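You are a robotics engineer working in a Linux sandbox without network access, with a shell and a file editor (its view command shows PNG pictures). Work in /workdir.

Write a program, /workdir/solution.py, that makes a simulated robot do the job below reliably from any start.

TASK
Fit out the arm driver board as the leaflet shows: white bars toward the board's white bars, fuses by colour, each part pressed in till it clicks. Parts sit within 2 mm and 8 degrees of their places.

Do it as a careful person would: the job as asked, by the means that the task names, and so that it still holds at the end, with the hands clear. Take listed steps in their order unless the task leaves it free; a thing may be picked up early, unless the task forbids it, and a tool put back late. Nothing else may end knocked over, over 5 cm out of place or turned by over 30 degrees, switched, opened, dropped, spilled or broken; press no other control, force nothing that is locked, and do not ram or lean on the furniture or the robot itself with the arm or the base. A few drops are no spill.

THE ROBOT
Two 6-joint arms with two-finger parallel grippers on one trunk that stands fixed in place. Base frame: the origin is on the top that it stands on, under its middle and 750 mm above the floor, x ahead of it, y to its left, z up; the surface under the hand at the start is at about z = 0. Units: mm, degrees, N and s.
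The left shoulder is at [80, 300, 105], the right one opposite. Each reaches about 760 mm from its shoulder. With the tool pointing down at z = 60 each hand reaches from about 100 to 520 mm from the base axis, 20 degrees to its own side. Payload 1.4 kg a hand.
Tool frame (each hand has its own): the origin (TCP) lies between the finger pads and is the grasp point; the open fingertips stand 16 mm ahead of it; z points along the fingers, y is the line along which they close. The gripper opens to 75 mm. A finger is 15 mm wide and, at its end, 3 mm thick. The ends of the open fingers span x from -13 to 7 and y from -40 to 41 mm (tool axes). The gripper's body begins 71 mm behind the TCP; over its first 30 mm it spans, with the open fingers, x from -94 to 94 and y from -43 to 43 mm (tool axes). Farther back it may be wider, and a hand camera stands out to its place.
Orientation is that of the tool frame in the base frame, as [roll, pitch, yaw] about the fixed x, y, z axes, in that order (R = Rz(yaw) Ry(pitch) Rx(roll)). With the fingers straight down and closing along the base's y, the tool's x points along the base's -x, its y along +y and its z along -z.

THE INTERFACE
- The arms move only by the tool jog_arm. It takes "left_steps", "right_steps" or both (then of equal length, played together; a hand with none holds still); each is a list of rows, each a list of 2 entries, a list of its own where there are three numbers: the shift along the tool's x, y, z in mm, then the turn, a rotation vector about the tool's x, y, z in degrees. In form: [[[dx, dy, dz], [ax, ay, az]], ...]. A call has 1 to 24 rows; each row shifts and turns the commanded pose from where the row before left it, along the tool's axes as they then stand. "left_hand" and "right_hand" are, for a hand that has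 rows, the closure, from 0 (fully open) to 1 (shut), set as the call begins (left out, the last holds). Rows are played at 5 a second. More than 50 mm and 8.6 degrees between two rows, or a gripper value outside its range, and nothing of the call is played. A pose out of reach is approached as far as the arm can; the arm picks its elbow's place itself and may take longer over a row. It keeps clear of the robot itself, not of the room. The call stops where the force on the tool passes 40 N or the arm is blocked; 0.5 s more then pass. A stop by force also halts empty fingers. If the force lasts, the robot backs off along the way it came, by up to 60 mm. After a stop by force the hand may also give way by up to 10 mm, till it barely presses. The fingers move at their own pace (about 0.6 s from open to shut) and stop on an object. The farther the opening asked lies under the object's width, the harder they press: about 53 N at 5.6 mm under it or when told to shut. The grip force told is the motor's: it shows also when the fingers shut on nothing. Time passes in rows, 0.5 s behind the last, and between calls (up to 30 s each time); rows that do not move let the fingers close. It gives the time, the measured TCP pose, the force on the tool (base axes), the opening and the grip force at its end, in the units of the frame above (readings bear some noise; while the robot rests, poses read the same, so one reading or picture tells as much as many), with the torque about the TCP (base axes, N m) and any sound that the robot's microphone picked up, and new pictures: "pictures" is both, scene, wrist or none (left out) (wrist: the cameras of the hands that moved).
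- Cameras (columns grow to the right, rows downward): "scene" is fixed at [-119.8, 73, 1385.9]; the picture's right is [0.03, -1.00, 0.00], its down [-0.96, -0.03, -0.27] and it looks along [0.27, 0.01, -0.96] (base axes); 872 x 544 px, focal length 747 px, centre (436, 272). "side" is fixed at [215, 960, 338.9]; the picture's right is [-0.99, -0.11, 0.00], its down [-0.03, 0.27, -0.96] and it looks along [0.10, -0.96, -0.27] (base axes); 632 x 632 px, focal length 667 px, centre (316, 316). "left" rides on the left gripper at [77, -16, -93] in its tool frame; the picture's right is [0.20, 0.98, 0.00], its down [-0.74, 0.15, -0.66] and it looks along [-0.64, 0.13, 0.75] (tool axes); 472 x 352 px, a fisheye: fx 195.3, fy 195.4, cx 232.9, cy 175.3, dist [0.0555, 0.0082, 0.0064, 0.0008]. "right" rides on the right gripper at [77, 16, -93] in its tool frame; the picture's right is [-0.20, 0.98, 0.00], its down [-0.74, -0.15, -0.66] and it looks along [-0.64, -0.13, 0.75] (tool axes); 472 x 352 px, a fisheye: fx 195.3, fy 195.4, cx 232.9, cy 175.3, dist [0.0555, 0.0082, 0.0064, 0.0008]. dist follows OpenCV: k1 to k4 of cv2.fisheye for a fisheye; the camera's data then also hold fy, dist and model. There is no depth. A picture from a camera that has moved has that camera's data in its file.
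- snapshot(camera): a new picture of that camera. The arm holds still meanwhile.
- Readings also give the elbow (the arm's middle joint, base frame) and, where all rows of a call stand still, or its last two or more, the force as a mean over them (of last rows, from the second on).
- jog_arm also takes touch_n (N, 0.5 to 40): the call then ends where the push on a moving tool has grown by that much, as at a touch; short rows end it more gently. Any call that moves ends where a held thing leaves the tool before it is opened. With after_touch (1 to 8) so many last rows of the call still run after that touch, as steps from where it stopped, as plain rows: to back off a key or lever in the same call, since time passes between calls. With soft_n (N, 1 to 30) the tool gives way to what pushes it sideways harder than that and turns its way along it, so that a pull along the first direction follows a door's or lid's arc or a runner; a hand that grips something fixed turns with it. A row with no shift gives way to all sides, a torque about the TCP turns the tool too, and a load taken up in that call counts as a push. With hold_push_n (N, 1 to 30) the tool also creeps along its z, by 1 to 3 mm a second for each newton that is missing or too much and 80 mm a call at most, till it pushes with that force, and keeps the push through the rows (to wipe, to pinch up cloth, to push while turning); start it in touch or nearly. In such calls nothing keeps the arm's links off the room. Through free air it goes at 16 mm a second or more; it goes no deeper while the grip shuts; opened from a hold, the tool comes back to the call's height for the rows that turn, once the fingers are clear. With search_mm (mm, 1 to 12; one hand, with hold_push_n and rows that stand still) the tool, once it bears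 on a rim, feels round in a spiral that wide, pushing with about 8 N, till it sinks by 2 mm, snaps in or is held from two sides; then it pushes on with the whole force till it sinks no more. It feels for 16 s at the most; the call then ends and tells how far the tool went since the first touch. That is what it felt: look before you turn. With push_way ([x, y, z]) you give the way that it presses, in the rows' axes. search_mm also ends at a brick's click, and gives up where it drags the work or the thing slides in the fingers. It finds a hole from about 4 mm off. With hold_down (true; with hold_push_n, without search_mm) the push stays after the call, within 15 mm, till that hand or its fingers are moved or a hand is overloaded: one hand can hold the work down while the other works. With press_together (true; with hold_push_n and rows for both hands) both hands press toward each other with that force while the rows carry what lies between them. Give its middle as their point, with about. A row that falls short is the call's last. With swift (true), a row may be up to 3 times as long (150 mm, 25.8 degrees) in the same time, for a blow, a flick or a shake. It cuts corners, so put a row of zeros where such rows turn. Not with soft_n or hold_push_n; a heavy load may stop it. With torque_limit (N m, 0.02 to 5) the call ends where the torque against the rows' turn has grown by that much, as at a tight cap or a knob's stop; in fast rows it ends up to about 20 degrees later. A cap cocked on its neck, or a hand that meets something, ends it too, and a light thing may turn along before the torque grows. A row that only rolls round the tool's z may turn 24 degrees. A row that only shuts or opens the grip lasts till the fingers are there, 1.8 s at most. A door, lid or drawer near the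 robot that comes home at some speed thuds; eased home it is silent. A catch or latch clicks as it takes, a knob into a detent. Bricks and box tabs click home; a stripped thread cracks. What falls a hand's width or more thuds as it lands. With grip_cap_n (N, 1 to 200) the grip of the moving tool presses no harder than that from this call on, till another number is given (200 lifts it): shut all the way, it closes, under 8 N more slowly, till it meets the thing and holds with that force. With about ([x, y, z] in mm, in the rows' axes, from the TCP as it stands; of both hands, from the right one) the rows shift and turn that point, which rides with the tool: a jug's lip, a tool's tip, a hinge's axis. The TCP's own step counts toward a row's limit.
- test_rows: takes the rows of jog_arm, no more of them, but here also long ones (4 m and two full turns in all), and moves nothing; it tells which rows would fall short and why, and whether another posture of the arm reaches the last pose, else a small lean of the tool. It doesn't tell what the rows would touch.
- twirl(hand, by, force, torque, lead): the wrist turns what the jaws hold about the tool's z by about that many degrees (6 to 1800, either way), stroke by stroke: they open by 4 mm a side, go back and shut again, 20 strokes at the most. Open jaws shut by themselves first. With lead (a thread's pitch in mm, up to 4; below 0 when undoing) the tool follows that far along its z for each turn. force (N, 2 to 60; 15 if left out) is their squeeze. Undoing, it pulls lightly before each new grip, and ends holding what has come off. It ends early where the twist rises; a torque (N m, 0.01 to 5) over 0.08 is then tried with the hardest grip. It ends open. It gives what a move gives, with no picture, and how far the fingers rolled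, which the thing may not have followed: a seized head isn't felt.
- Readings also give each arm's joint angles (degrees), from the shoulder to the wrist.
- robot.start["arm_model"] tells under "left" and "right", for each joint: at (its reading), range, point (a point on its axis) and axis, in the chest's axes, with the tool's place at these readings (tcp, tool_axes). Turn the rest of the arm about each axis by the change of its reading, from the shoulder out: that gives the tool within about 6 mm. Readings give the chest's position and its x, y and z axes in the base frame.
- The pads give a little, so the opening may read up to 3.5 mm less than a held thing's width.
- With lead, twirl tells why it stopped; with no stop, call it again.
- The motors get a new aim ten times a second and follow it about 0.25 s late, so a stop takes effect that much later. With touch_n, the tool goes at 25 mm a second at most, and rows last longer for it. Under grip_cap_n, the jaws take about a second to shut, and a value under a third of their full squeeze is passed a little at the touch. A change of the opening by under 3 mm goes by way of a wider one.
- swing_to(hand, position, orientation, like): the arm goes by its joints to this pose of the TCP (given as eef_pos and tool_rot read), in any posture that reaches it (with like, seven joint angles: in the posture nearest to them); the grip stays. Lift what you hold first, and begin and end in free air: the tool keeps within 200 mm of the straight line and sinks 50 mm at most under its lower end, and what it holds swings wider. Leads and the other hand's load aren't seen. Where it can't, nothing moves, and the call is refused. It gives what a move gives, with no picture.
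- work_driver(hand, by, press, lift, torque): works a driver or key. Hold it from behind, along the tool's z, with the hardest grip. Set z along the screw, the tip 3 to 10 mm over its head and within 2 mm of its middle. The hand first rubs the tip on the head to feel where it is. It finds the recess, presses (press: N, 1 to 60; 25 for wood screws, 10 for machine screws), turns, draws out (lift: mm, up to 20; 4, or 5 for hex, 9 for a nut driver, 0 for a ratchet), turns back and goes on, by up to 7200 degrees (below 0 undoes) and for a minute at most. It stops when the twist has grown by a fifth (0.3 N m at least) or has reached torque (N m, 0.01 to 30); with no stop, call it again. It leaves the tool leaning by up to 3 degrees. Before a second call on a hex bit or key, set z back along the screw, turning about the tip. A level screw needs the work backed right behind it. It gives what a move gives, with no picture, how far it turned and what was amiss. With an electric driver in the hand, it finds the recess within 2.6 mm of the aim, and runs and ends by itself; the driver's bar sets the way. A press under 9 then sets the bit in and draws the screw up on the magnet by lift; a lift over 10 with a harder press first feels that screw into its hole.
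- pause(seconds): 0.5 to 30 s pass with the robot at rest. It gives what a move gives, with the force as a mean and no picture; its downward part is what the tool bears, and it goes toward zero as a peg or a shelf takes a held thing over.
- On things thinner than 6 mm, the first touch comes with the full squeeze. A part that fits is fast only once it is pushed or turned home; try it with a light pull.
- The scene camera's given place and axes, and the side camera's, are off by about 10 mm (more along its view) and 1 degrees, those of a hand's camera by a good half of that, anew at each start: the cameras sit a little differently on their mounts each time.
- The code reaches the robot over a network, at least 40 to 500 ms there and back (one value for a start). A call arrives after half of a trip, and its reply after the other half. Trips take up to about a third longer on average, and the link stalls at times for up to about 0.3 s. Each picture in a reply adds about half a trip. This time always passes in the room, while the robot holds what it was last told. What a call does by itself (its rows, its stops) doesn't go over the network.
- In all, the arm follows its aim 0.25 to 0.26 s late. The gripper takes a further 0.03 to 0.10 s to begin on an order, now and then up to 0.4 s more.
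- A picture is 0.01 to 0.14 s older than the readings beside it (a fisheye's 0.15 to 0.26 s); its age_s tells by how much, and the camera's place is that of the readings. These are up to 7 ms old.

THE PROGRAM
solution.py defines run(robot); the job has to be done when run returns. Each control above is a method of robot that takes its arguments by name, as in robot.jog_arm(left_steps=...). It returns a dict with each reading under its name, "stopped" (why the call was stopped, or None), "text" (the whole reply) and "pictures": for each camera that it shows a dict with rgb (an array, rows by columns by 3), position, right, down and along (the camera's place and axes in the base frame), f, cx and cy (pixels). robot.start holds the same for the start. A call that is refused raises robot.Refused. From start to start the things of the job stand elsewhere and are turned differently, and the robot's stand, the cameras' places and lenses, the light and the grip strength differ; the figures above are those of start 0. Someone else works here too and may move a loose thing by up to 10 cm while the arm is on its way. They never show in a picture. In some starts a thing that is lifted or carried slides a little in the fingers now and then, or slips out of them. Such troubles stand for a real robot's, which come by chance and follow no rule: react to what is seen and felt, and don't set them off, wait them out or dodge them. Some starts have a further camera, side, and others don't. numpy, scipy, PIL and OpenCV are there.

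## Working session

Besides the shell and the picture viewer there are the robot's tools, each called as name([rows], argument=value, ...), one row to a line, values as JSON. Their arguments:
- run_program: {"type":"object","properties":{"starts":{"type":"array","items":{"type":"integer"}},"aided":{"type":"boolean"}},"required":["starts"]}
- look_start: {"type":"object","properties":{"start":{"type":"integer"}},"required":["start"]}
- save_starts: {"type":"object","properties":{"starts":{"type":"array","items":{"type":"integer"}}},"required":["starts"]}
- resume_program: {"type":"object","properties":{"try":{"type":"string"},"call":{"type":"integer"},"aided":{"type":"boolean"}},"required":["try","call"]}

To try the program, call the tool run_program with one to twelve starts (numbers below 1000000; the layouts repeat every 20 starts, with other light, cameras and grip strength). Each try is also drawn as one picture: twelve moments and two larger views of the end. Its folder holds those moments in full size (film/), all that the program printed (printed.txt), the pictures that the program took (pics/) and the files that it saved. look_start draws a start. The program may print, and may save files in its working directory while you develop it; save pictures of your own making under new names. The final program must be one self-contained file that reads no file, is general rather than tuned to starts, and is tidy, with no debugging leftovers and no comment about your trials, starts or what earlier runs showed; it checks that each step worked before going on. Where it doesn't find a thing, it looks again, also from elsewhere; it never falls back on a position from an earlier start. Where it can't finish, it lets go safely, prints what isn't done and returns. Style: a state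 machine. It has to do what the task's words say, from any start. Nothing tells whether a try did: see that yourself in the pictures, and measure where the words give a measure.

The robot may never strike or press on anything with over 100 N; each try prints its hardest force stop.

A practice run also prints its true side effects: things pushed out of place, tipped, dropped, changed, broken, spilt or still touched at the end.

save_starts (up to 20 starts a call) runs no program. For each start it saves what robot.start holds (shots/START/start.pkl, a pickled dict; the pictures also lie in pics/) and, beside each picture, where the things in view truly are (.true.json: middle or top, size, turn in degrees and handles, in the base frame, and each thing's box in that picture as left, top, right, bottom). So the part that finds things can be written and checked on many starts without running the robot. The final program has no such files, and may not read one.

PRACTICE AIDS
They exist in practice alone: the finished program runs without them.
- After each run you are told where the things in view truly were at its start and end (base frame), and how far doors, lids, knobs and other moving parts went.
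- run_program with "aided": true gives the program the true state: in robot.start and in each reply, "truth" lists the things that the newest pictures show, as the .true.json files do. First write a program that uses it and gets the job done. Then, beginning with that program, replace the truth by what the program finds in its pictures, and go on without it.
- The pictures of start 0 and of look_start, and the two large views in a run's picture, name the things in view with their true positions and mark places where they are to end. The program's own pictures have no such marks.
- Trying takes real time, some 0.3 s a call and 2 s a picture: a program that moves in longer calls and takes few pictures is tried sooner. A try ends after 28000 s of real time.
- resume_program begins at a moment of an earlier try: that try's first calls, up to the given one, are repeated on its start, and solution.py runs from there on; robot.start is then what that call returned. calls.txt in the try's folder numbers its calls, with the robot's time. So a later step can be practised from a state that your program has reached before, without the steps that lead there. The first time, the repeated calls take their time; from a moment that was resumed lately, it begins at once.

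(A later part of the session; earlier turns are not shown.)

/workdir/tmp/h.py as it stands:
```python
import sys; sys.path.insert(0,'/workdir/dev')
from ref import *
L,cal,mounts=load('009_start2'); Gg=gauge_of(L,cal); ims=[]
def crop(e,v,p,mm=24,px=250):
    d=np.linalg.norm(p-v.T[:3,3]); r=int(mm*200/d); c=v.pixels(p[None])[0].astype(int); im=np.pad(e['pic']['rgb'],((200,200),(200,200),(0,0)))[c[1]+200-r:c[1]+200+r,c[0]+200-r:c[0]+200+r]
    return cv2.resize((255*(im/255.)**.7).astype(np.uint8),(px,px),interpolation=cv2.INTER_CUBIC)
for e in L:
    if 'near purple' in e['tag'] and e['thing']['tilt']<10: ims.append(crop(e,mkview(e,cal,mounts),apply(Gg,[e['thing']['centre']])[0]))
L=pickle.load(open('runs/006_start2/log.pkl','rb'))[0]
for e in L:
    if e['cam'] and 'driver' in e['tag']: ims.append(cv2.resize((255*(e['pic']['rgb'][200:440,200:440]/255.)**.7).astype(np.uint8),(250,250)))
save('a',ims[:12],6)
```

```bash
cd /workdir; cat src/i_plan.py
```

```text
# ------------------------------------------------------------------- planning

BACK, UP = shift(z=-45), shift(z=34)


def lean_of(T):
    """How far a tool is from pointing straight down."""
    return np.arccos(np.clip(-T[..., 2, 2], -1, 1))


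@dataclass
class Hold:
    """An arm's grasp on a part at some place, and an opening of the fingers that has room there."""
    arm: Arm
    grasp: Grasp
    gap: float
    cost: float


@dataclass
class Plan:
    """A part is picked and brought to a goal: its seat, by way of a handover if there is a station, or a free place."""
    cost: float
    pick: Hold
    put: Hold
    goal: np.ndarray
    seat: Seat = None
    station: np.ndarray = None


def hand_solids(side, gap):
    y = -16 if side == "left" else 16
    return finger_solids(gap) + [box("finger", (-94, 14), (-48, 48), (-135, -62)),
                                 box("finger", (60, 110), (y - 21, y + 21), (-135, -78))]


def distance_to(solids, points):
    """From points to convex solids; never more than the true distance."""
    return np.min([(points @ planes[:, :3].T + planes[:, 3]).max(1) for planes in solids], 0)


def hidden_by(solids, points, eyes):
    """For each eye and each point: whether one of some convex solids stands between them."""
    rays, hidden = eyes[:, None] - points, False
    for planes in solids:
        slopes = rays @ planes[:, :3].T + 1e-9
        levels = -(points @ planes[:, :3].T + planes[:, 3]) / slopes
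        hidden = hidden | (np.where(slopes < 0, levels, 0).max(-1) < np.where(slopes > 0, levels, 1).min(-1))
    return hidden


class Planner:
    """Chooses grasps, and the way by which a part gets to its seat."""

    HANDOVER, SET_DOWN = 3.0, 2.5

    def __init__(self, mover, world):
        self.mover, self.world, self.random, self.hands = mover, world, mover.random, {}

    def holds(self, arm, grasps, T, inserting=False):
        """Those of the grasps with which an arm can take or leave a part at T."""
        terrain, holds = self.mover.terrain, []
        for grasp in grasps:
            tool = T @ grasp.T
            if lean_of(tool) > ((33 if inserting else 48) + 8 * grasp.slack) * DEG:
                continue
            (q, *_), margins = arm.joints(np.array([tool, tool @ BACK, UP @ tool]))
            margin = (margins + grasp.slack * np.array([0.02, 0.07, 0.07])).min()
            if margin < 0.05 or terrain.arm_room(arm_balls(arm.side, q, grasp.width + 9)) < 6 - 4 * grasp.slack:
                continue
            way = shift(z=1.5) @ np.array([tool, tool @ shift(z=-8), tool @ shift(z=-20), shift(z=12) @ tool])
            options = []
            for play, cost in ((7, 0), (4.5, 0.4)) if inserting else ((12, 0), (8, 0.2), (5, 0.8)):
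                points = np.vstack([self.mover.points(arm, grasp.width + play), finger_points(grasp.width)])
                beside, above = (room.min() for room in terrain.room(way, points))
                if min(beside + 0.2, above + 0.4) > -1.2 * grasp.slack:
                    options.append((cost + 0.4 * max(3 - beside, 0), grasp.width + play))
            if options:
                cost, gap = min(options)
                cost += grasp.cost + (1 + 2 * inserting) * 2 * lean_of(tool) ** 2 + 5 * max(0.25 - margin, 0)
                holds.append(Hold(arm, grasp, gap, cost))
        return sorted(holds, key=lambda hold: hold.cost)

    def picks(self, grasps, T):
        return sorted((hold for arm in self.mover.arms for hold in self.holds(arm, grasps, T)), key=lambda hold: hold.cost)

    def seatings(self, seats, grasps):
        """Every way to stand at one of the seats with a part in hand: (seat, the part's pose, hold)."""
        board, options = self.world.place(self.world.board), []
        for seat, arm in itertools.product(seats, self.mover.arms):
            for T in [seat.T] if seat.kind.keyed else [seat.T, seat.T @ flat_pose(0, 0, np.pi)]:
                options += [(seat, T, hold) for hold in self.holds(arm, grasps, board @ T, True)]
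        return options

    def hand(self, side, gap):
        if (side, gap) not in self.hands:
            self.hands[side, gap] = [hull_planes(corners) for _, corners in hand_solids(side, gap)]
        return self.hands[side, gap]

    def hands_apart(self, giver, taker):
        """The room between two hands at one part, as one comes and the other goes."""
        rooms = []
        for a, b in ((giver, taker), (taker, giver)):
            points = np.vstack([self.mover.points(b.arm, b.grasp.width + 9), finger_points(b.grasp.width)])
            points = apply(inv(a.grasp.T) @ b.grasp.T, np.vstack([points, points - (0, 0, 12)]))
            need = 0.04 * np.linalg.norm(points - (0, 0, TIP), axis=1)
            rooms += [(distance_to(self.hand(a.arm.side, a.grasp.width + play), points) - need).min() for play in (0, 9)]
        return min(rooms)

    def station(self, giver, taker):
        """A pose in free air at which the taker's shoulder alone brings its fingers straight onto the part, or None."""
        count, mover, draw = 3000, self.mover, self.random.uniform
        spots = draw((150, -230, 90), (440, 230, 270 if giver.grasp.T[:3, 2] @ taker.grasp.T[:3, 2] > -0.1 else 400), (count, 3))
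        out = spots - ARM_FOOT[taker.arm.side]
        bearing = np.arctan2(out[:, 1], out[:, 0])
        pitch = -np.arctan2(out[:, 2] - 105, np.hypot(out[:, 0], out[:, 1]) - 20) + draw(-5, 5, count) * DEG
        tools = tool_pose(spots, bearing, pitch, draw(-5, 5, count) * DEG) @ pose(rot(2, draw(-2, 2, count)))
        stations = tools @ inv(taker.grasp.T)
        for hold in (giver, taker):
            stations = stations[inverse(hold.arm.side, stations @ hold.grasp.T)[1] > 0.08]
        if not len(stations):
            return None
        balls, scores = [], np.inf
        for hold in (giver, taker):
            q, margins = hold.arm.joints(np.array([stations @ hold.grasp.T @ shift(z=-back) for back in (0, 70)]))
            room = np.min([mover.room(hold.arm, each, hold.grasp.width, True) for each in q], 0)
            scores = np.minimum(scores, np.minimum(margins.min(0), room / 70))
            balls.append(arm_balls(hold.arm.side, q[0], hold.grasp.width + 9))
        for a, b in (balls, balls[::-1]):
            scores = np.min([scores, room_between(a, b, ARM_BALLS) / 70, (room_between(a, b, LINK_BALLS) - 18) / 70], 0)
        return stations[scores.argmax()] if scores.max() > 0.07 else None

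    def lookouts(self, holder, tool, points):
        """Joint readings, with scores, from which the free hand sees points past the holder's hand at a pose.

        They leave that hand room to go down, up and back.
        """
        mover, middle = self.mover, points.mean(0)
        watcher = mover.other(holder)
        q, cameras = mover.vantages(watcher, middle[None], (110, 330), 24000)
        low = holder.joints(tool)[0]
        pressing = low + holder.give(low, (0, 0, TIP), np.array([0, 0, -40]))
        for posture in (pressing, low, *holder.joints(np.array([UP @ tool, tool @ BACK]))[0]):
            balls = arm_balls(holder.side, posture, holder.gap + 7)
            clear = np.concatenate([room_between(arm_balls(watcher.side, batch, watcher.gap), balls)
                                    for batch in np.array_split(q, 10)]) > 20 + mover.SHY
            q, cameras = q[clear], cameras[clear]
        eyes, hand = cameras[:, :3, 3], self.hand(holder.side, round(holder.gap))

        def seen(targets):
            free = ~hidden_by(hand, apply(inv(tool), targets), apply(inv(tool), eyes))
            return (free * mover.sharpness(watcher, cameras, targets)).mean(1)

        board = apply(self.world.place(self.world.board), grid((-75, 76), (-50, 51), 50, 20).reshape(-1, 3))
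        ways = [way / np.linalg.norm(way, axis=-1, keepdims=True) for way in (eyes - middle, (tool @ holder.mount)[:3, 3] - middle)]
        across = np.linalg.norm(np.cross(*ways), axis=1) * mover.terrain.in_sight(middle, eyes)
        return q, 3 * across * seen(points) * np.sqrt(np.minimum(seen(board), 0.4) / 0.4)

    def to_seat(self, picks, seatings, limit=np.inf):
        """The cheapest plan, under a limit, that leads from one of the picks to one of the seatings."""
        plans = []
        for pick, (seat, goal, put) in itertools.product(picks, seatings):
            if pick.arm is put.arm:
                if pick.grasp is put.grasp:
                    plans.append(Plan(pick.cost + put.cost, pick, put, goal, seat))
            elif -0.6 < pick.grasp.T[:3, 2] @ put.grasp.T[:3, 2] < 0.3 and not put.grasp.slack:
                plans.append(Plan(pick.cost + put.cost + self.HANDOVER, pick, put, goal, seat))
        best, rooms, failures = None, {}, 0
        for plan in sorted(plans, key=lambda plan: plan.cost):
            if plan.cost >= limit or len(rooms) > 400 or failures > 40:
                break
            if plan.pick.arm is not plan.put.arm:
                pair = id(plan.pick), id(plan.put.grasp)
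                if pair in rooms:
                    continue
                rooms[pair] = self.hands_apart(plan.pick, plan.put)
                plan.cost += max(3 - rooms[pair], 0)
                if rooms[pair] < 0.8 - 0.8 * plan.pick.grasp.slack or plan.cost >= limit:
                    continue
                plan.station = self.station(plan.pick, plan.put)
                if plan.station is None:
                    failures += 1
                    continue
            best, limit = plan, plan.cost
        return best

    def free_places(self, kind, rotations, count=1500):
        """Random poses on free ground, with a part turned about the vertical from one of the rotations."""
        terrain = self.mover.terrain
        spots = self.random.uniform((140, -380, 0), (470, 380, 0), (count, 3))
        spots[:, 2] = terrain.floor[terrain.cells(spots)]
        spots = spots[(terrain.distance(spots) - kind.radius > 10) & (spots[:, 2] < 10)]
        yaws = self.random.uniform(-np.pi, np.pi, len(spots))
        places = kind.looks.lying(rot(2, yaws) @ self.random.choice(rotations, len(spots)), spots)
        return places[np.argsort(abs(spots[:, 1]) + abs(spots[:, 0] - 260) + self.random.uniform(0, 250, len(spots)))]

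    def anywhere(self, kind, hold):
        """A plan to put down a part that is held, as nearly as can be the way it usually lies.

        If the fingertips would meet the ground first, it is let go just over the ground.
        """
        tools = tool_pose((0, 0, 0), 0, *self.random.uniform((-46, -35), (46, 35), (400, 2)).T * DEG)
        tilts = tools[:, :3, :3] @ hold.grasp.T[:3, :3].T
        tilts = tilts[np.argsort(-(tilts[:, 2] @ np.transpose(kind.ups)).max(1))]
        for rotations, rises in ((turns(kind.ups, 1), (0, 3, 6)), (tilts[:30], (0, 3)), (tilts[:100], (0, 4)), (tilts, (0, 7, 14))):
            for rise in rises:
                for place in shift(z=rise) @ self.free_places(kind, rotations)[:100]:
                    for put in self.holds(hold.arm, [hold.grasp], place):
                        if put.cost - hold.grasp.cost < 2:
                            return Plan(put.cost, hold, put, place)
        raise Blocked("no place to put it down")

    def drag(self, part):
        """An arm, a pose of its shut fingertips on a part, and a shift that takes the part toward free ground."""
        count, terrain, draw = 400, self.mover.terrain, self.random.uniform
        heights, (x, y, _) = apply(part.T, part.kind.corners)[:, 2], apply(part.T, [part.kind.core])[0]
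        starts = tool_pose((x, y, heights.max()), *draw((-180, -30, -20), (180, 30, 20), (count, 3)).T * DEG) @ shift(z=-TIP)
        ways, options = rot(2, draw(-np.pi, np.pi, count))[..., 0] * 24, []
        gains = np.mean([np.minimum(terrain.distance((x, y, heights.min() + 2) + share * ways), 30) for share in (0.3, 0.6, 1)], 0)
        for arm in self.mover.arms:
            tools = np.array([starts @ BACK, starts, pose(p=ways) @ starts])
            q, margins = arm.joints(tools)
            for i in np.flatnonzero(margins.min(0) > 0.06):
                own = terrain.arm_room(arm_balls(arm.side, q[:, i], 0))
                if own.min() > 4 and terrain.room(tools[:, i], self.mover.points(arm, 0))[0].min() > -0.6:
                    options.append((gains[i] + 0.1 * min(own[2], 40) - 8 * lean_of(starts[i]), arm, starts[i], ways[i]))
        if not options:
            raise Blocked("no way to get at it")
        return max(options, key=lambda option: option[0])[1:]

    def by_set_down(self, kind, T, picks, seatings, limit):
        """The cheapest plan that first moves a part to a place from which it can go to a seat."""
        rotations, best, tried = list(turns(kind.ups, 1)), None, 0
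        if (np.dot(kind.ups, T[2, :3]) < np.cos(45 * DEG)).all():
            rotations.append(T[:3, :3])
        for place in self.free_places(kind, rotations):
            moves = [(pick.cost + put.cost + self.SET_DOWN, pick, put) for pick in picks[:12]
                     for put in self.holds(pick.arm, [pick.grasp], place)]
            if moves:
                cost, pick, put = min(moves, key=lambda move: move[0])
                onward = self.to_seat(self.picks(kind.grasps, place), seatings, limit - cost)
                if onward:
                    best = Plan(cost + onward.cost, pick, put, place)
                    limit = best.cost
                tried += 1
                if tried >= (14 if best else 40):
                    break
        return best

    def plan(self, kind, T, picks, seats):
        """The cheapest plan for a part at T that begins with one of the picks, or None."""
        seatings = self.seatings(seats, kind.grasps + [pick.grasp for pick in picks if pick.grasp.slack])
        direct = self.to_seat(picks, seatings)
        limit = direct.cost if direct else np.inf
        least = self.SET_DOWN + 1 + self.HANDOVER * (T[2, 2] < 0.7)
        if picks and seatings and limit > least + picks[0].cost + min(hold.cost for *_, hold in seatings):
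            return self.by_set_down(kind, T, picks, seatings, limit) or direct
        return direct
```

```bash
cd /workdir; cat dev/h.py; cat src/a_geometry.py
```

```text
"""dev harness: logging, state pickles, resume"""
from sol import *
import sol,pickle,time,glob,io,os,traceback,sys
np.set_printoptions(precision=2,suppress=True,linewidth=170)
D6=lambda T:log6(T)/spread(1,1)
LOG=[None]
def dprint(*a):
    if LOG[0]: print(*a,file=LOG[0],flush=True)
    else: print(*a)
sol.dprint=dprint
KNOWN=('stopped','text','time_s','eef_pos','tool_rot','force','torque','gap','angles','elbow','position','axes','pictures','truth','taken','arm_model','so far')
class Rob:
    def __init__(s,robot,n=0): s.robot=robot; s.start=robot.start; s.Refused=robot.Refused; s.n=n; s.truth=robot.start.get('truth') or []; s.last=robot.start; s.trace=[]
    def __getattr__(s,name):
        def call(**k):
            try: r=getattr(s.robot,name)(**k)
            except s.Refused as e: dprint('   ! refused',name,e); raise
            s.n+=1; s.last=r; s.truth=r.get('truth') or s.truth
            s.trace.append((s.n,name,k,{a:b for a,b in r.items() if a not in('pictures','truth')}))
            for key in r:
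                if not key.endswith(KNOWN) and 'allow' not in key: dprint('   !',s.n,key,':',str(r[key])[:200])
            if r.get('stopped'): dprint('   !',s.n,'stopped',r['stopped'])
            return r
        return call
class P(pickle.Pickler):
    def persistent_id(s,o):
        if isinstance(o,Rob): return ('robot',)
        if isinstance(o,tuple) and len(o)==5 and o[0] is Stopped: return ('troubles',)
        if isinstance(o,Kind): return ('kind',o.name)
        if isinstance(o,Terrain): return ('none',)
        if isinstance(o,np.ndarray) and o.ndim==3 and o.shape[2]==3 and o.shape[0]>300: return ('none',)
class U(pickle.Unpickler):
    def persistent_load(s,p): return s.rob if p[0]=='robot' else (Stopped,Blocked,getattr(s.rob,'Refused',Blocked),ValueError,cv2.error) if p[0]=='troubles' else None if p[0]=='none' else KINDS[p[1]]
KL=leaflet_order(); KINDS={k.name:k for k in KL}; sol.leaflet_order=lambda:KL
def load_state(f,rob=None):
    u=U(open(f,'rb')); u.rob=rob; return u.load()
VIEWS=[]
_view=Arm.view
def view(s):
    v=_view(s); r=s.robot
    if isinstance(r,Rob): VIEWS.append(dict(n=r.n,side=s.side,q=s.q,way=s.way,gap=s.gap,T=v.T,tool=v.fingers[1],truth=r.truth,pic={k:x for k,x in s.reply['pictures'][s.side].items() if k!='rgb'})); v.n=r.n
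    return v
Arm.view=view
def desc(p):
    if not p: return 'NONE'
    h=lambda x:'%s w%.0f g%.0f c%.1f p%s z%s'%(x.arm.side[0],x.grasp.width,x.gap-x.grasp.width,x.cost,x.grasp.T[:3,3].round(),x.grasp.T[:3,2].round(1))
    return '%.1f %s | %s | %s'%(p.cost,'hand%s'%p.station[:3,3].round() if p.station is not None else 'seat%s'%p.goal[:2,3].round() if p.seat else 'down%s'%p.goal[:2,3].round(),h(p.pick),h(p.put))
FITS=[]
class Dev(Job):
    def dev(s,tag,a,b=None,c=None):
        n=s.rob.n
        if tag=='plan': dprint('   plan',desc(a))
        elif isinstance(a,Fit):
            m=a.matches[0]; dprint('   %d %s d%s ag %.2f ex %.0f sup %.2f merit %.0f'%(n,tag,D6(inv(b)@a.T),a.agreement,a.explained,a.support,a.merit)+(' | slid d%s ex %.0f'%(D6(inv(a.T)@c.T),c.explained) if c and c.explained>1.04*a.explained else ''))
            I=m.patch.image; im=np.hstack([np.clip(I,0,1)**.8,np.clip(I-m.rest,0,1)**.8])*255; cv2.imwrite('m/%03d_%s.png'%(n,tag),im[...,::-1].astype(np.uint8))
            FITS.append((n,tag,s.kind and s.kind.name,a.T,b))
        elif a is None: dprint('   %d %s NONE'%(n,tag))
        elif b is not None: dprint('   %d %s d%s'%(n,tag,D6(inv(b)@a)))
        else: dprint('   %d %s'%(n,tag),a)
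    def setback(s,reason,weight=1):
        if sys.exc_info()[0] and issubclass(sys.exc_info()[0],(ValueError,cv2.error)): traceback.print_exc(file=LOG[0])
        dprint('   ** %d %s'%(s.rob.n,reason)); s.setbacks[s.kind]+=weight; s.notes=getattr(s,'notes',[])+['%d %s %s'%(s.rob.n,s.kind and s.kind.name[:4],reason[:28])]
    SAVE=('choose','decide','route','align','review')
    LIMIT=800; T0=time.time(); MINUTES=62; NOTES=32
    def step(s,state):
        name=state.__name__
        dprint('[%d %.0fs cpu %.0f real %.0f,%dM] %s %s'%(s.rob.n,s.rob.last['time_s'],time.process_time(),time.time()-s.T0,rss(),name,s.kind.name if s.kind else ''))
        if name in s.SAVE:
            s.state=name; P(open('st/%03d_%s_%.1f.pkl'%(s.rob.n,name,s.rob.last['time_s']),'wb')).dump((s.rob.n,s.rob.last['time_s'],s.__dict__))
        if s.rob.n>s.LIMIT or time.time()-s.T0>60*s.MINUTES or len(getattr(s,'notes',[]))>s.NOTES or os.path.exists('/workdir/STOP') or os.path.exists('STOP'): return None
        nxt=super().step(state)
        if name in('survey','search'):
            for p in s.world.parts: dprint('    ',p.kind.name,p.middle,'%.0f'%p.score)
        return nxt
JOB=[None]
World.dev=lambda s,*a:JOB[0] and JOB[0].dev(*a)
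def main(robot,cls=Dev,state=None):
    rob=Rob(robot); LOG[0]=open('dev.txt','w'); os.makedirs('m',exist_ok=True); os.makedirs('st',exist_ok=True); job=None
    try:
        if robot.start['time_s']>0:
            f=sorted(glob.glob('/workdir/runs/*_start%s/st/*_%.1f.pkl'%(os.getcwd().split('start')[-1],robot.start['time_s'])),key=os.path.getmtime)
            run0=f[0].split('/')[3]; f=[x for x in f if x.split('/')[3]==run0][0]
            JOB[0]=job=cls.__new__(cls); n,t,d=load_state(f,rob); job.__dict__=d; rob.n=n; job.notes=[]; dprint('resumed',f); job.survey_terrain()
            if hasattr(job,'resumed'): job.resumed()
            st=getattr(job,state or job.state)
            while st: st=job.step(st)
        else: JOB[0]=job=cls(rob); job.rob=rob; job.run()
    except Exception: traceback.print_exc(file=sys.stdout)
    finally:
        pickle.dump((VIEWS,rob.trace,FITS),open('log.pkl','wb')); N=getattr(job,'notes',[])
        import resource; print(rob.n,'calls, cpu %.0f rss %.0f seats %d;'%(time.process_time(),resource.getrusage(0).ru_maxrss/1e3,sum(x.taken for x in job.world.seats)),len(N),'setbacks:','; '.join(N[:14]))
def run(robot): main(robot)
class Run:
    """a logged run"""
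    def __init__(s,name):
        s.dir=min(glob.glob('/workdir/runs/%s*'%name),key=len); s.V,s.trace,s.F=pickle.load(open(s.dir+'/log.pkl','rb')); s.VN={v['n']:v for v in s.V}
        fs=sorted(glob.glob(s.dir+'/pics/*.png'),key=lambda f:int(f.split('/')[-1].split('_')[0])); shot=[t[0] for t in s.trace if t[2].get('pictures','none')!='none']; s.files=dict(zip(shot[::-1],fs[::-1])); s.extra=len(fs)-len(shot)
    def view(s,n):
        v=s.VN[n]; rgb=cv2.imread(s.files[n])[...,::-1]; w=View(dict(v['pic'],rgb=rgb),v['T'])
        w.side,w.q,w.way,w.gap,w.sure,w.n=v['side'],v['q'],v['way'],v['gap'],True,n; w.fingers=(Model(finger_solids(v['gap'])),v['tool'])
        return w.hide(palm_model(v['gap']),v['tool'],3)
    def state(s,n,name=''):
        fs=[f for f in glob.glob(s.dir+'/st/*%s*.pkl'%name) if int(f.split('/')[-1].split('_')[0])<=n]
        f=max(fs,key=lambda f:int(f.split('/')[-1].split('_')[0])); job=Dev.__new__(Dev); job.__dict__=load_state(f,type('R',(),dict(n=n))())[2]; return job
"""Fits out the arm driver board with its thirteen parts, in the leaflet's order.

Everything is seen with the hand cameras, by matching rendered models to the
pictures.  Units are mm and radians; poses are 4 x 4 matrices.
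"""
import contextlib
import copy
import itertools
from collections import Counter
from dataclasses import dataclass, replace
from functools import cached_property

import cv2
import numpy as np
from scipy.spatial import ConvexHull
from scipy.spatial.transform import Rotation

DEG = np.pi / 180
SIDES = ("left", "right")


# ------------------------------------------------------------------ geometry

def rot(axis, angle):
    """Rotation matrices about a coordinate axis."""
    angle = np.asarray(angle, float)
    i, j = (axis + 1) % 3, (axis + 2) % 3
    R = np.zeros(angle.shape + (3, 3))
    R[..., axis, axis] = 1
    R[..., i, i] = R[..., j, j] = np.cos(angle)
    R[..., j, i] = np.sin(angle)
    R[..., i, j] = -R[..., j, i]
    return R


def pose(R=np.eye(3), p=(0, 0, 0)):
    R, p = np.asarray(R, float), np.asarray(p, float)
    T = np.zeros(np.broadcast_shapes(R.shape[:-2], p.shape[:-1]) + (4, 4))
    T[..., :3, :3], T[..., :3, 3], T[..., 3, 3] = R, p, 1
    return T


def shift(x=0.0, y=0.0, z=0.0):
    return pose(p=(x, y, z))


def flat_pose(x, y, yaw, z=0.0):
    return pose(rot(2, yaw), np.stack(np.broadcast_arrays(x, y, z), -1))


def yaw_of(T):
    return np.arctan2(T[..., 1, 0], T[..., 0, 0])


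def inv(T):
    R = np.swapaxes(T[..., :3, :3], -1, -2)
    return pose(R, -(R @ T[..., :3, 3:])[..., 0])


def apply(T, points):
    """Points (n x 3) carried by one pose or by each of many."""
    return np.asarray(points, float) @ np.swapaxes(T[..., :3, :3], -1, -2) + T[..., None, :3, 3]


def exp6(v):
    """Pose from a shift and a rotation vector."""
    v = np.asarray(v, float)
    R = Rotation.from_rotvec(v[..., 3:].reshape(-1, 3)).as_matrix()
    return pose(R.reshape(v.shape[:-1] + (3, 3)), v[..., :3])


def log6(T):
    turn = Rotation.from_matrix(T[..., :3, :3].reshape(-1, 3, 3)).as_rotvec()
    return np.concatenate([T[..., :3, 3], turn.reshape(T.shape[:-2] + (3,))], -1)


def gap_between(A, B):
    """Distance and angle between two poses."""
    v = log6(inv(A) @ B)
    return np.linalg.norm(v[..., :3], axis=-1), np.linalg.norm(v[..., 3:], axis=-1)


def blend(A, B, shares):
    """Poses on the straight way from A to B."""
    return A @ exp6(np.multiply.outer(shares, log6(inv(A) @ B)))


def spread(mm, degrees):
    """Standard deviations of a pose."""
    return np.r_[np.broadcast_to(mm, 3), np.broadcast_to(degrees, 3) * DEG]


def carried_spread(T, mm, degrees):
    """The covariance, in a pose's own axes, of errors along and about the axes that the pose is given in."""
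    back = T[:3, :3].T
    change = np.block([[back, back @ np.cross(T[:3, 3], np.eye(3))], [np.zeros((3, 3)), back]])
    return change @ np.diag(spread(mm, degrees) ** 2) @ change.T


# ---------------------------------------------------------------- kinematics

ARM_FOOT = {"left": (60, 300, 0), "right": (60, -300, 0)}
JOINT_AXES = (2, 1, 1, 1, 0, 2)
JOINT_STEPS = ((0, 0, 105), (20, 0, 0), (0, 0, 264), (245, 0, 60), (0, 0, -74), (0, 0, 0))
JOINT_RANGE = DEG * np.array([(-148, 148), (-88, 118), (-88, 85), (-178, -2), (-88, 88), (-118, 118)])
LINK_MASSES = ((1, 1.2, (0, 0, 132)), (2, 1.0, (120, 0, 55)), (3, 0.46, (50, 0, -55)),
               (4, 0.35, (0, 0, -5)), (5, 0.65, (-5, 0, -85)))
DOWN = np.diag([-1.0, 1.0, -1.0])
SHOULDER = np.eye(6)[1]
WRIST_IN_TOOL = np.array([-44, 0, -166.3])


def links(side, q):
    """Nominal frames of the six joints and of the tool."""
    q = np.asarray(q, float)
    frames = [pose(p=ARM_FOOT[side])]
    for j in range(6):
        frames.append(frames[-1] @ pose(rot(JOINT_AXES[j], q[..., j]), JOINT_STEPS[j]))
    return frames[1:] + [frames[-1] @ pose(DOWN, WRIST_IN_TOOL)]


def forward(side, q):
    return links(side, q)[-1]


def inverse(side, T):
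    """Joint angles for nominal tool poses, and the margin to the end of their range."""
    R = T[..., :3, :3]
    wrist = T[..., :3, 3] + R @ WRIST_IN_TOOL - ARM_FOOT[side]
    q1 = np.arctan2(wrist[..., 1], wrist[..., 0])
    M = rot(2, -q1) @ R @ DOWN
    pitch = np.arctan2(M[..., 0, 2], M[..., 2, 2])
    q5 = -np.arcsin(np.clip(M[..., 1, 2], -1, 1))
    q6 = np.arctan2(M[..., 1, 0], M[..., 1, 1])
    out = np.hypot(wrist[..., 0], wrist[..., 1]) - 20 + 74 * np.sin(pitch)
    up = wrist[..., 2] - 105 + 74 * np.cos(pitch)
    span, upper, fore = np.hypot(out, up), 264, np.hypot(245, 60)
    bend = np.arccos(np.clip((span ** 2 + upper ** 2 - fore ** 2) / (2 * span * upper), -1, 1))
    q2 = np.arctan2(out, up) - bend
    q23 = np.arctan2(60, 245) - np.arctan2(up - upper * np.cos(q2), out - upper * np.sin(q2))
    q = np.stack([q1, q2, q23 - q2, pitch - q23, q5, q6], -1)
    margin = np.minimum(q - JOINT_RANGE[:, 0], JOINT_RANGE[:, 1] - q).min(-1)
    return q, np.minimum(margin, (upper + fore - span) / 200)


def gravity_load(q):
    """Rough torque of the arm's own weight on each joint, in N m."""
    frames = links("left", q)
    load = np.zeros(np.shape(q))
    for link, mass, centre in LINK_MASSES:
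        point = apply(frames[link], [centre])[..., 0, :]
        for j in range(link + 1):
            lever, axis = point - frames[j][..., :3, 3], frames[j][..., :3, JOINT_AXES[j]]
            load[..., j] += mass * 0.00981 * (lever[..., 0] * axis[..., 1] - lever[..., 1] * axis[..., 0])
    return load


def tool_pose(p, yaw=0.0, pitch=0.0, roll=0.0):
    """Tool at p; with all angles at zero it points down, the camera toward the robot."""
    return pose(rot(2, yaw) @ rot(1, pitch) @ rot(0, roll) @ DOWN, p)
```

```bash
cd /workdir; cat src/d_arm.py
```

```text
# --------------------------------------------------------------- calibration

@dataclass
class Sight:
    """A landmark's pose in a hand camera, with the weight of each direction."""
    side: str
    q: np.ndarray
    way: np.ndarray
    name: str
    place: int
    seen: np.ndarray
    whiten: np.ndarray


class Calibration:
    """Where the hand cameras truly are, learnt from the sight of things that lie flat on the table.

    An arm's errors are its foot's pose, joint offsets, the camera's mount, play and sag under load.
    """

    SIGMA = np.r_[spread((12, 12, 8), (1.2, 1.2, 2)), DEG * np.array([1, 1.5, 2, 3, 2, 3]), spread(6, 0.6),
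                  np.full(6, 0.06 * DEG), DEG * np.array([0.01, 0.06, 0.06, 0.3, 0.3, 0.01])]
    WOBBLE, ROAM, SURPRISE = spread(0.55, 0.18), np.array([300, 300, 1.0]), 55

    def __init__(self, mounts):
        self.mounts = mounts
        self.errors = {side: np.zeros(30) for side in SIDES}
        self.places, self.sights = np.zeros((0, 3)), []

    @staticmethod
    def joint_errors(errors, way, load):
        play = DEG * np.array([0.12, 0.03, 0, 0.11, 0.14, 0.24]) + errors[..., 18:24]
        sag = DEG * np.array([0, 0.05, 0.05, 0.2, 0, 0]) + errors[..., 24:30]
        lean = DEG * np.array([0, 0, 0, 0.14, 0.14, 0])
        return errors[..., 6:12] - play * way + sag * load + lean * np.tanh(load / 0.1)

    @staticmethod
    def foot(side, errors):
        return pose(p=ARM_FOOT[side]) @ exp6(errors[..., :6]) @ inv(pose(p=ARM_FOOT[side]))

    def camera(self, side, q, way=0.0, errors=None):
        """True pose of a camera at joint readings q, reached by moving each joint the given way."""
        errors = self.errors[side] if errors is None else errors
        flange = forward(side, q + self.joint_errors(errors, way, gravity_load(q)))
        return self.foot(side, errors) @ flange @ self.mounts[side] @ exp6(errors[..., 12:18])

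    def readings(self, side, camera, way=0.0):
        """The inverse of camera(), with the margin to the end of the joints' range."""
        errors = self.errors[side]
        flange = inv(self.foot(side, errors)) @ camera @ inv(self.mounts[side] @ exp6(errors[12:18]))
        true, margin = inverse(side, flange)
        q = true - self.joint_errors(errors, way, gravity_load(true))
        return q, np.minimum(margin, inverse(side, forward(side, q))[1])

    def place(self, name):
        """Where a landmark was last seen."""
        sights = [sight for sight in self.sights if sight.name == name]
        return flat_pose(*self.places[sights[-1].place]) if sights else None

    def add(self, view, name, match):
        """Notes that a view shows a landmark as matched."""
        covariance = 4 * np.linalg.inv(match.information + np.diag(spread(50, 20) ** -2)) + np.diag(self.WOBBLE ** 2)
        places = [sight.place for sight in self.sights if sight.name == name]
        if not places:
            places, self.places = [len(self.places)], np.vstack([self.places, (*match.T[:2, 3], yaw_of(match.T))])
        self.sights.append(Sight(view.side, view.q, view.way, name, places[-1], inv(view.T) @ match.T,
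                                 np.linalg.cholesky(np.linalg.inv(covariance)).T))

    def linearise(self):
        """Misfits of all sights and their slopes by all unknowns, both in standard deviations."""
        rest, slopes = np.zeros((len(self.sights), 6)), np.zeros((len(self.sights), 6, 60 + self.places.size))
        nudges = np.vstack([np.zeros(33), np.diag(np.r_[self.SIGMA, self.ROAM]) * 1e-3])[:, None]
        for k, side in enumerate(SIDES):
            rows = [i for i, sight in enumerate(self.sights) if sight.side == side]
            if rows:
                _, q, way, _, place, seen, whiten = map(np.array, zip(*(vars(self.sights[i]).values() for i in rows)))
                cameras = self.camera(side, q, way, self.errors[side] + nudges[..., :30])
                places = flat_pose(*np.moveaxis(self.places[place] + nudges[..., 30:], -1, 0))
                misfits = np.einsum("nij,knj->nik", whiten, log6(inv(places) @ cameras @ seen))
                for i, index, misfit in zip(rows, place, misfits):
                    columns = np.r_[30 * k + np.arange(30), 60 + 3 * index + np.arange(3)]
                    rest[i], slopes[i][:, columns] = misfit[:, 0], (misfit[:, 1:] - misfit[:, :1]) * 1e3
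        return rest, slopes

    def adjust(self):
        """Least squares.  Returns the misfits that are left, their slopes, and the covariance of the unknowns."""
        for _ in range(6):
            rest, slopes = self.linearise()
            flat = slopes.reshape(rest.size, -1)
            covariance = np.linalg.inv(flat.T @ flat + np.eye(flat.shape[1]))
            prior = np.r_[self.errors["left"] / self.SIGMA, self.errors["right"] / self.SIGMA, np.zeros(self.places.size)]
            move = -covariance @ (flat.T @ rest.ravel() + prior)
            for k, side in enumerate(SIDES):
                self.errors[side] = self.errors[side] + move[30 * k:30 * k + 30] * self.SIGMA
            self.places = self.places + move[60:].reshape(-1, 3) * self.ROAM
            if abs(slopes @ move).max() < 1:
                break
        return rest + slopes @ move, slopes, covariance

    def solve(self):
        """Adjusts errors and places to the sights.

        Where it explains much, a landmark is taken to have been moved between two sights, or a sight to be wrong.
        """
        while self.sights:
            rest, slopes, covariance = self.adjust()
            wrong = [r @ np.linalg.solve(1.001 * np.eye(6) - J @ covariance @ J.T, r) for r, J in zip(rest, slopes)]
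            moved = np.zeros(len(self.sights))
            for index in range(len(self.places)):
                own, pull, cross = np.s_[60 + 3 * index:63 + 3 * index], np.zeros(3), np.zeros((3, len(covariance)))
                for i in [i for i, sight in enumerate(self.sights) if sight.place == index][:0:-1]:
                    pull, cross = pull + slopes[i][:, own].T @ rest[i], cross + slopes[i][:, own].T @ slopes[i]
                    moved[i] = pull @ np.linalg.solve(cross[:, own] + np.eye(3) - cross @ covariance @ cross.T, pull)
            if max(moved.max(), max(wrong)) < self.SURPRISE:
                return
            if moved.max() > 0.85 * max(wrong):
                index = self.sights[moved.argmax()].place
                self.places = np.vstack([self.places, self.places[index]])
                for sight in self.sights[moved.argmax():]:
                    if sight.place == index:
                        sight.place = len(self.places) - 1
            else:
                del self.sights[np.argmax(wrong)]


class Lag:
    """How far each joint comes to rest short of its command, by load and direction; a Kalman filter."""

    NOISE = DEG * np.array([0.11, 0.16, 0.25, 0.2, 0.12, 0.14])

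    def __init__(self):
        self.state = DEG * np.array([(0, 0, 0.35, 0, 0, 0), (0, 0, 0.1, 0.13, 0, 0), (-0.45, 0, 0.3, 0.12, 0, 0),
                                     (0.2, 0, 0.35, 0.4, 0, 0), (0, 0, 0.5, 0.6, 0, 0), (0, 0, 0.65, 0, 0, 0)])
        self.covariance = np.tile(np.diag((DEG * np.array([0.3, 0.08, 0.2, 0.06, 0.1, 0.1])) ** 2), (6, 1, 1))

    @staticmethod
    def features(q, way):
        load = gravity_load(q)
        return np.stack([np.ones_like(load), load, way, way * abs(load), way > 0, way < 0], -1)

    def expect(self, q, way):
        return (self.features(q, way) * self.state).sum(-1)

    def idle(self, q):
        """The lag at which a joint is farthest from slipping either way."""
        return (self.expect(q, np.ones(6)) + self.expect(q, -np.ones(6))) / 2

    def learn(self, q, way, lag, slid, travel):
        """Takes in the lag of the joints that were sliding at the end of a free move."""
        keep = np.exp(-travel / (25 * DEG))
        fade = np.diag([1, 1, 1, 1, keep, keep])
        self.state = self.state @ fade
        self.covariance = fade @ self.covariance @ fade + (np.eye(6) - fade ** 2) * (0.12 * DEG) ** 2
        features = self.features(q, way)
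        for j in np.flatnonzero(slid):
            spreads = self.covariance[j] @ features[j]
            gain = spreads / (features[j] @ spreads + self.NOISE[j] ** 2)
            self.state[j] += gain * np.clip(lag[j] - features[j] @ self.state[j], -DEG, DEG)
            self.covariance[j] -= np.outer(gain, spreads)


# -------------------------------------------------------------------- motion

class Stopped(Exception):
    """A move ended early, on a force or a block."""


def ramp(start, end, degrees):
    """Joint angles that lead from start to end in steps of about so many degrees, twelve at the most."""
    return np.linspace(start, end, 2 + min(int(abs(end - start).max() / (degrees * DEG)), 11))[1:]


def read_pose(reply, side):
    R = Rotation.from_euler("xyz", reply[side + "_tool_rot"], degrees=True).as_matrix()
    return pose(R, reply[side + "_eef_pos"])


def given_mount(reply, side):
    picture = reply["pictures"][side]
    R = Rotation.from_matrix(np.array([picture["right"], picture["down"], picture["along"]]).T).as_matrix()
    return inv(read_pose(reply, side)) @ pose(R, picture["position"])


class Ear:
    """Tells whether a part has clicked home and not popped out again."""

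    def __init__(self):
        self.clicked = False

    def listen(self, reply):
        heard = str(reply.get("heard", ""))
        if "snap" in heard or "pop" in heard:
            self.clicked = heard.rfind("snap") > heard.rfind("pop")


class Arm:
    """One arm with its hand.  All poses in and out are true ones, by the calibration."""

    OPEN = 75.0
    STIFFNESS = np.array([80, 80, 80, 10, 10, 10])  # of the joints, in N m for each radian

    def __init__(self, robot, side, calibration, ear):
        self.robot, self.side, self.calibration, self.ear = robot, side, calibration, ear
        self.mount, self.measured = calibration.mounts[side], False
        self.lag, self.way, self.push = Lag(), np.zeros(6), np.zeros(6)
        self.note(robot.start)
        self.command, self.load, self.adrift = self.q, np.zeros((0, 3)), True
        self.note_lens()

    def note_lens(self):
        """Marks which pixels show the table, well clear of the open fingers and of the picture's edge."""
        view = self.view()
        self.lens = view.hide(*view.fingers, 8)
        self.lens.valid = cv2.erode(self.lens.valid, np.ones((25, 25)), borderType=cv2.BORDER_CONSTANT, borderValue=0)

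    def note(self, reply):
        self.reply, self.gap = reply, reply[self.side + "_finger_gap"]
        self.q = inverse(self.side, read_pose(reply, self.side))[0]
        self.ear.listen(reply)

    @property
    def T(self):
        return self.tool(self.q, self.way)

    def tool(self, q, way=0.0):
        return self.calibration.camera(self.side, q, way) @ inv(self.mount)

    def joints(self, T, way=0.0):
        return self.calibration.readings(self.side, T @ self.mount, way)

    def resync(self):
        """Gives the arm an absolute command, as the last one is unknown at the start and after a stop.

        Where the robot finds no way to do that, the arm stays adrift till the next time.
        """
        command = self.q + self.lag.idle(self.q)
        T = forward(self.side, command)
        try:
            self.note(self.robot.swing_to(hand=self.side, position=T[:3, 3].tolist(),
                                          orientation=Rotation.from_matrix(T[:3, :3]).as_euler("xyz", True).tolist()))
        except self.robot.Refused:
            return
        self.command, self.push, self.adrift = command, np.zeros(6), bool(self.reply["stopped"])

    def send(self, commands, gap=None, pictures="none", **options):
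        """Plays commanded joint angles as rows of jog_arm."""
        waypoints = [self.command]
        for command in np.clip(commands, JOINT_RANGE[:, 0] + 0.4 * DEG, JOINT_RANGE[:, 1] - 0.4 * DEG):
            waypoints += list(self.arc(waypoints[-1], command, 48, 8.3))
        poses = forward(self.side, np.array(waypoints))
        rows = [[step[:3].tolist(), (step[3:] / DEG).tolist()] for step in log6(inv(poses[:-1]) @ poses[1:])]
        if gap is not None:
            options[self.side + "_hand"] = float(np.clip(1 - gap / self.OPEN, 0, 1))
        for first in range(0, len(rows), 24):
            self.note(self.robot.jog_arm(**{self.side + "_steps": rows[first:first + 24]}, **options,
                                         pictures=pictures if first + 24 >= len(rows) else "none"))
            if self.reply["stopped"] or "out of reach" in self.reply["text"]:
                self.command, self.push, self.adrift = self.q, np.zeros(6), True
                raise Stopped(self.reply["stopped"] or "out of reach")
        self.command = waypoints[-1]

    def follow(self, path, free=True, still=1, lead=0.0, **options):
        """Moves through joint readings, leading each joint by its lag.  Returns a View if one is asked for."""
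        start, turned, pushes = self.q, self.q.copy(), []
        for q in path:
            moving = abs(q - turned) > np.where(np.sign(q - turned) == self.push, 0, 0.06 * DEG)
            self.push = np.where(moving, np.sign(q - turned), self.push)
            turned = np.where(moving, q, turned)
            pushes.append(self.push)
        commands = list(path + lead + self.lag.expect(np.array(path), np.array(pushes)))
        self.send(commands + commands[-1:] * still, **options)
        trail = np.vstack([start, path[:-1]]) if len(path) > 1 else start[None]
        slid = ((self.q - trail) * self.push).max(0) > 0.25 * DEG
        self.way = np.where(slid, self.push, np.clip(self.way + (self.q - start) / (0.15 * DEG), -1, 1))
        if free and not self.adrift:
            self.lag.learn(self.q, self.push, self.command - self.q, slid, abs(self.q - start).max())
        return self.view() if "pictures" in options else None

    def arc(self, start, end, mm=42, degrees=7):
        """Joint angles on the straight way from start to end, no more than a row apart."""
        count = 1
        while True:
            path = np.linspace(start, end, count + 1)
            poses = forward(self.side, path)
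            distance, angle = gap_between(poses[:-1], poses[1:])
            excess = max(distance.max() / mm, angle.max() / (degrees * DEG))
            if excess <= 1:
                return path[1:]
            count = int(count * excess) + 1

    def slide(self, T, step=15.0, **options):
        """Moves the tool along a straight line."""
        start = self.T
        distance, angle = gap_between(start, T)
        count = int(max(distance / step, angle / (6 * DEG))) + 1
        poses = blend(start, T, np.arange(1, count + 1) / count)
        way = np.sign(self.joints(T)[0] - self.joints(start)[0])
        return self.follow(self.joints(poses, way)[0], **options)

    def miss(self, T, point):
        """The turns of shoulder and wrist that would bring a point of the tool to its place and yaw at T."""
        now, joints = self.T, np.eye(6)[[1, 3, 4, 5]]

        def offset(other):
            return np.concatenate([apply(other, [point])[..., 0, :] - apply(now, [point])[0], log6(other @ inv(now))[..., 5:]], -1)

        return np.linalg.solve(offset(self.tool(self.q + 1e-3 * joints, self.way)).T * 1e3, offset(T)) @ joints

    def trim(self, T, point, mm):
        """Sets the wrist so that the shoulder alone will bring the point to its place.

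        The joints stick and slip by chance, so each backs off and comes again till it rests near enough.
        """
        for attempt in range(8):
            turns = self.miss(T, point)
            off = abs(turns) > (np.inf, np.inf, np.inf, mm / 240, mm / 170, 0.8 * DEG) * np.array(1 + 0.15 * attempt)
            dprint("      trim", (turns * (0, 0, 0, 240, 170, 57))[3:]) #DEV
            if not off.any():
                break
            goal, way = self.q + turns, np.where(turns < 0, -1, 1) * off
            back = np.minimum(goal * way - 0.6 * DEG, self.q * way) * way + self.lag.expect(goal, -way)
            commands = [back, back] + [goal + self.lag.expect(goal, way)] * 2
            self.send([np.where(off, command, self.command) for command in commands])
            self.way, self.push = np.where(off, way, self.way), np.where(off, way, self.push)
            self.lag.learn(self.q, way, self.command - self.q, off, 0)

    def give(self, q, point, force):
        """How far each joint gives way when a point of the tool presses with a force."""
        places = apply(self.tool(q + 1e-3 * np.vstack([np.zeros(6), np.eye(6)]), self.way), [point])[:, 0]
        return (places[1:] - places[0]) @ force / self.STIFFNESS

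    def lower(self, angle, point=(0, 0, TIP), force=np.zeros(3), **options):
        """Turns the shoulder alone, which takes the tool along a line that is known exactly, and then presses.

        The other joints idle meanwhile.  For the force they are led by their give, so that the point does not skid.
        """
        q, self.push = self.q + SHOULDER * angle, SHOULDER * (1 if np.any(force) else np.sign(angle))
        rest = self.q + self.lag.idle(self.q)
        goal = q + np.where(self.push, self.lag.expect(q, self.push), self.lag.idle(q))
        commands = [*ramp(self.command, rest, 1.5), *ramp(rest, goal, 1), goal]
        if np.any(force):
            loaded = goal + self.give(q, point, force)
            commands += [*ramp(goal, loaded, 0.7), *[loaded] * (1 + int(np.linalg.norm(force) / 6))]
        self.send(commands, **options)
        self.way = np.where(self.push, self.push, self.way)
        return self.view() if "pictures" in options else None

    def press_on(self, point, force):
        """Adds to the force with which the tool presses."""
        loaded = self.command + self.give(self.q, point, force)
        self.send([*ramp(self.command, loaded, 0.7), *[loaded] * 5])

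    def lever(self, T):
        """How far the fingertips at T are from the shoulder's axis."""
        out = apply(T, [(0, 0, TIP)])[0] - ARM_FOOT[self.side]
        return np.hypot(np.hypot(out[0], out[1]) - 20, out[2] - 105)

    def halt_over(self, T, rise, **options):
        """Goes to where the shoulder alone has some mm left to bring the tool to T."""
        return self.slide(self.tool(self.joints(T)[0] - SHOULDER * rise / self.lever(T)), 12, **options)

    def settle(self, T, point, mm, newtons=0.0):
        """From a halt over T, brings a point of the tool to within some mm of its place, and there presses down."""
        self.trim(T, point, mm)
        for _ in range(3):
            self.lower(self.miss(T, point)[1], point, np.array([0, 0, -newtons]))
            if abs(self.miss(T, point)[1]) * self.lever(T) < 1.2 or newtons:
                break

    def stay(self, rows=1, **options):
        self.send([self.command] * rows, **options)
        return self.view() if "pictures" in options else None

    def view(self):
        """The picture of the last reply, with the gripper's body masked out."""
        view = View(self.reply["pictures"][self.side], self.calibration.camera(self.side, self.q, self.way))
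        view.side, view.q, view.way, view.gap = self.side, self.q, self.way, self.gap
        view.fingers, view.sure = (Model(finger_solids(self.gap)), self.T), self.measured
        return view.hide(palm_model(self.gap), self.T, 3)

    def find_fingers(self, views):
        """Measures the camera's mount from the open fingers, which alone stay sharp in the mean of many views."""
        mean = View(dict(self.reply["pictures"][self.side], rgb=255 * np.mean([v.image for v in views], 0)), self.mount)
        fingers = Model(finger_solids(views[0].gap))
        mean.valid[int(mean.pixels(np.array([(6.0, y, -40.0) for y in (-55, 55)]))[:, 1].min()):] = 0
        patch = Patch(mean, fingers.points, 40, 2)
        light = patch.image.sum(-1)
        dark = np.clip(0.55 - light / np.percentile(light[patch.valid > 0.9], 60), -0.3, 0.3) * patch.valid

        def overlap(T):
            near, label = patch.near.copy(), patch.label.copy()
            patch.cast(fingers, T, near, label, 1)
            return dark.ravel()[patch.cell[label > 0]].sum()

        best = np.eye(4)
        for step in (8, 5, 3, 2, 1):
            best = max((best @ shift(*way) for way in itertools.product((-step, 0, step), repeat=3)), key=overlap)
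        self.mount = inv(fit([mean], fingers, best, spread(4, 0.1), ((2, 5), (1, 10))).T) @ self.mount
        self.measured = True
```

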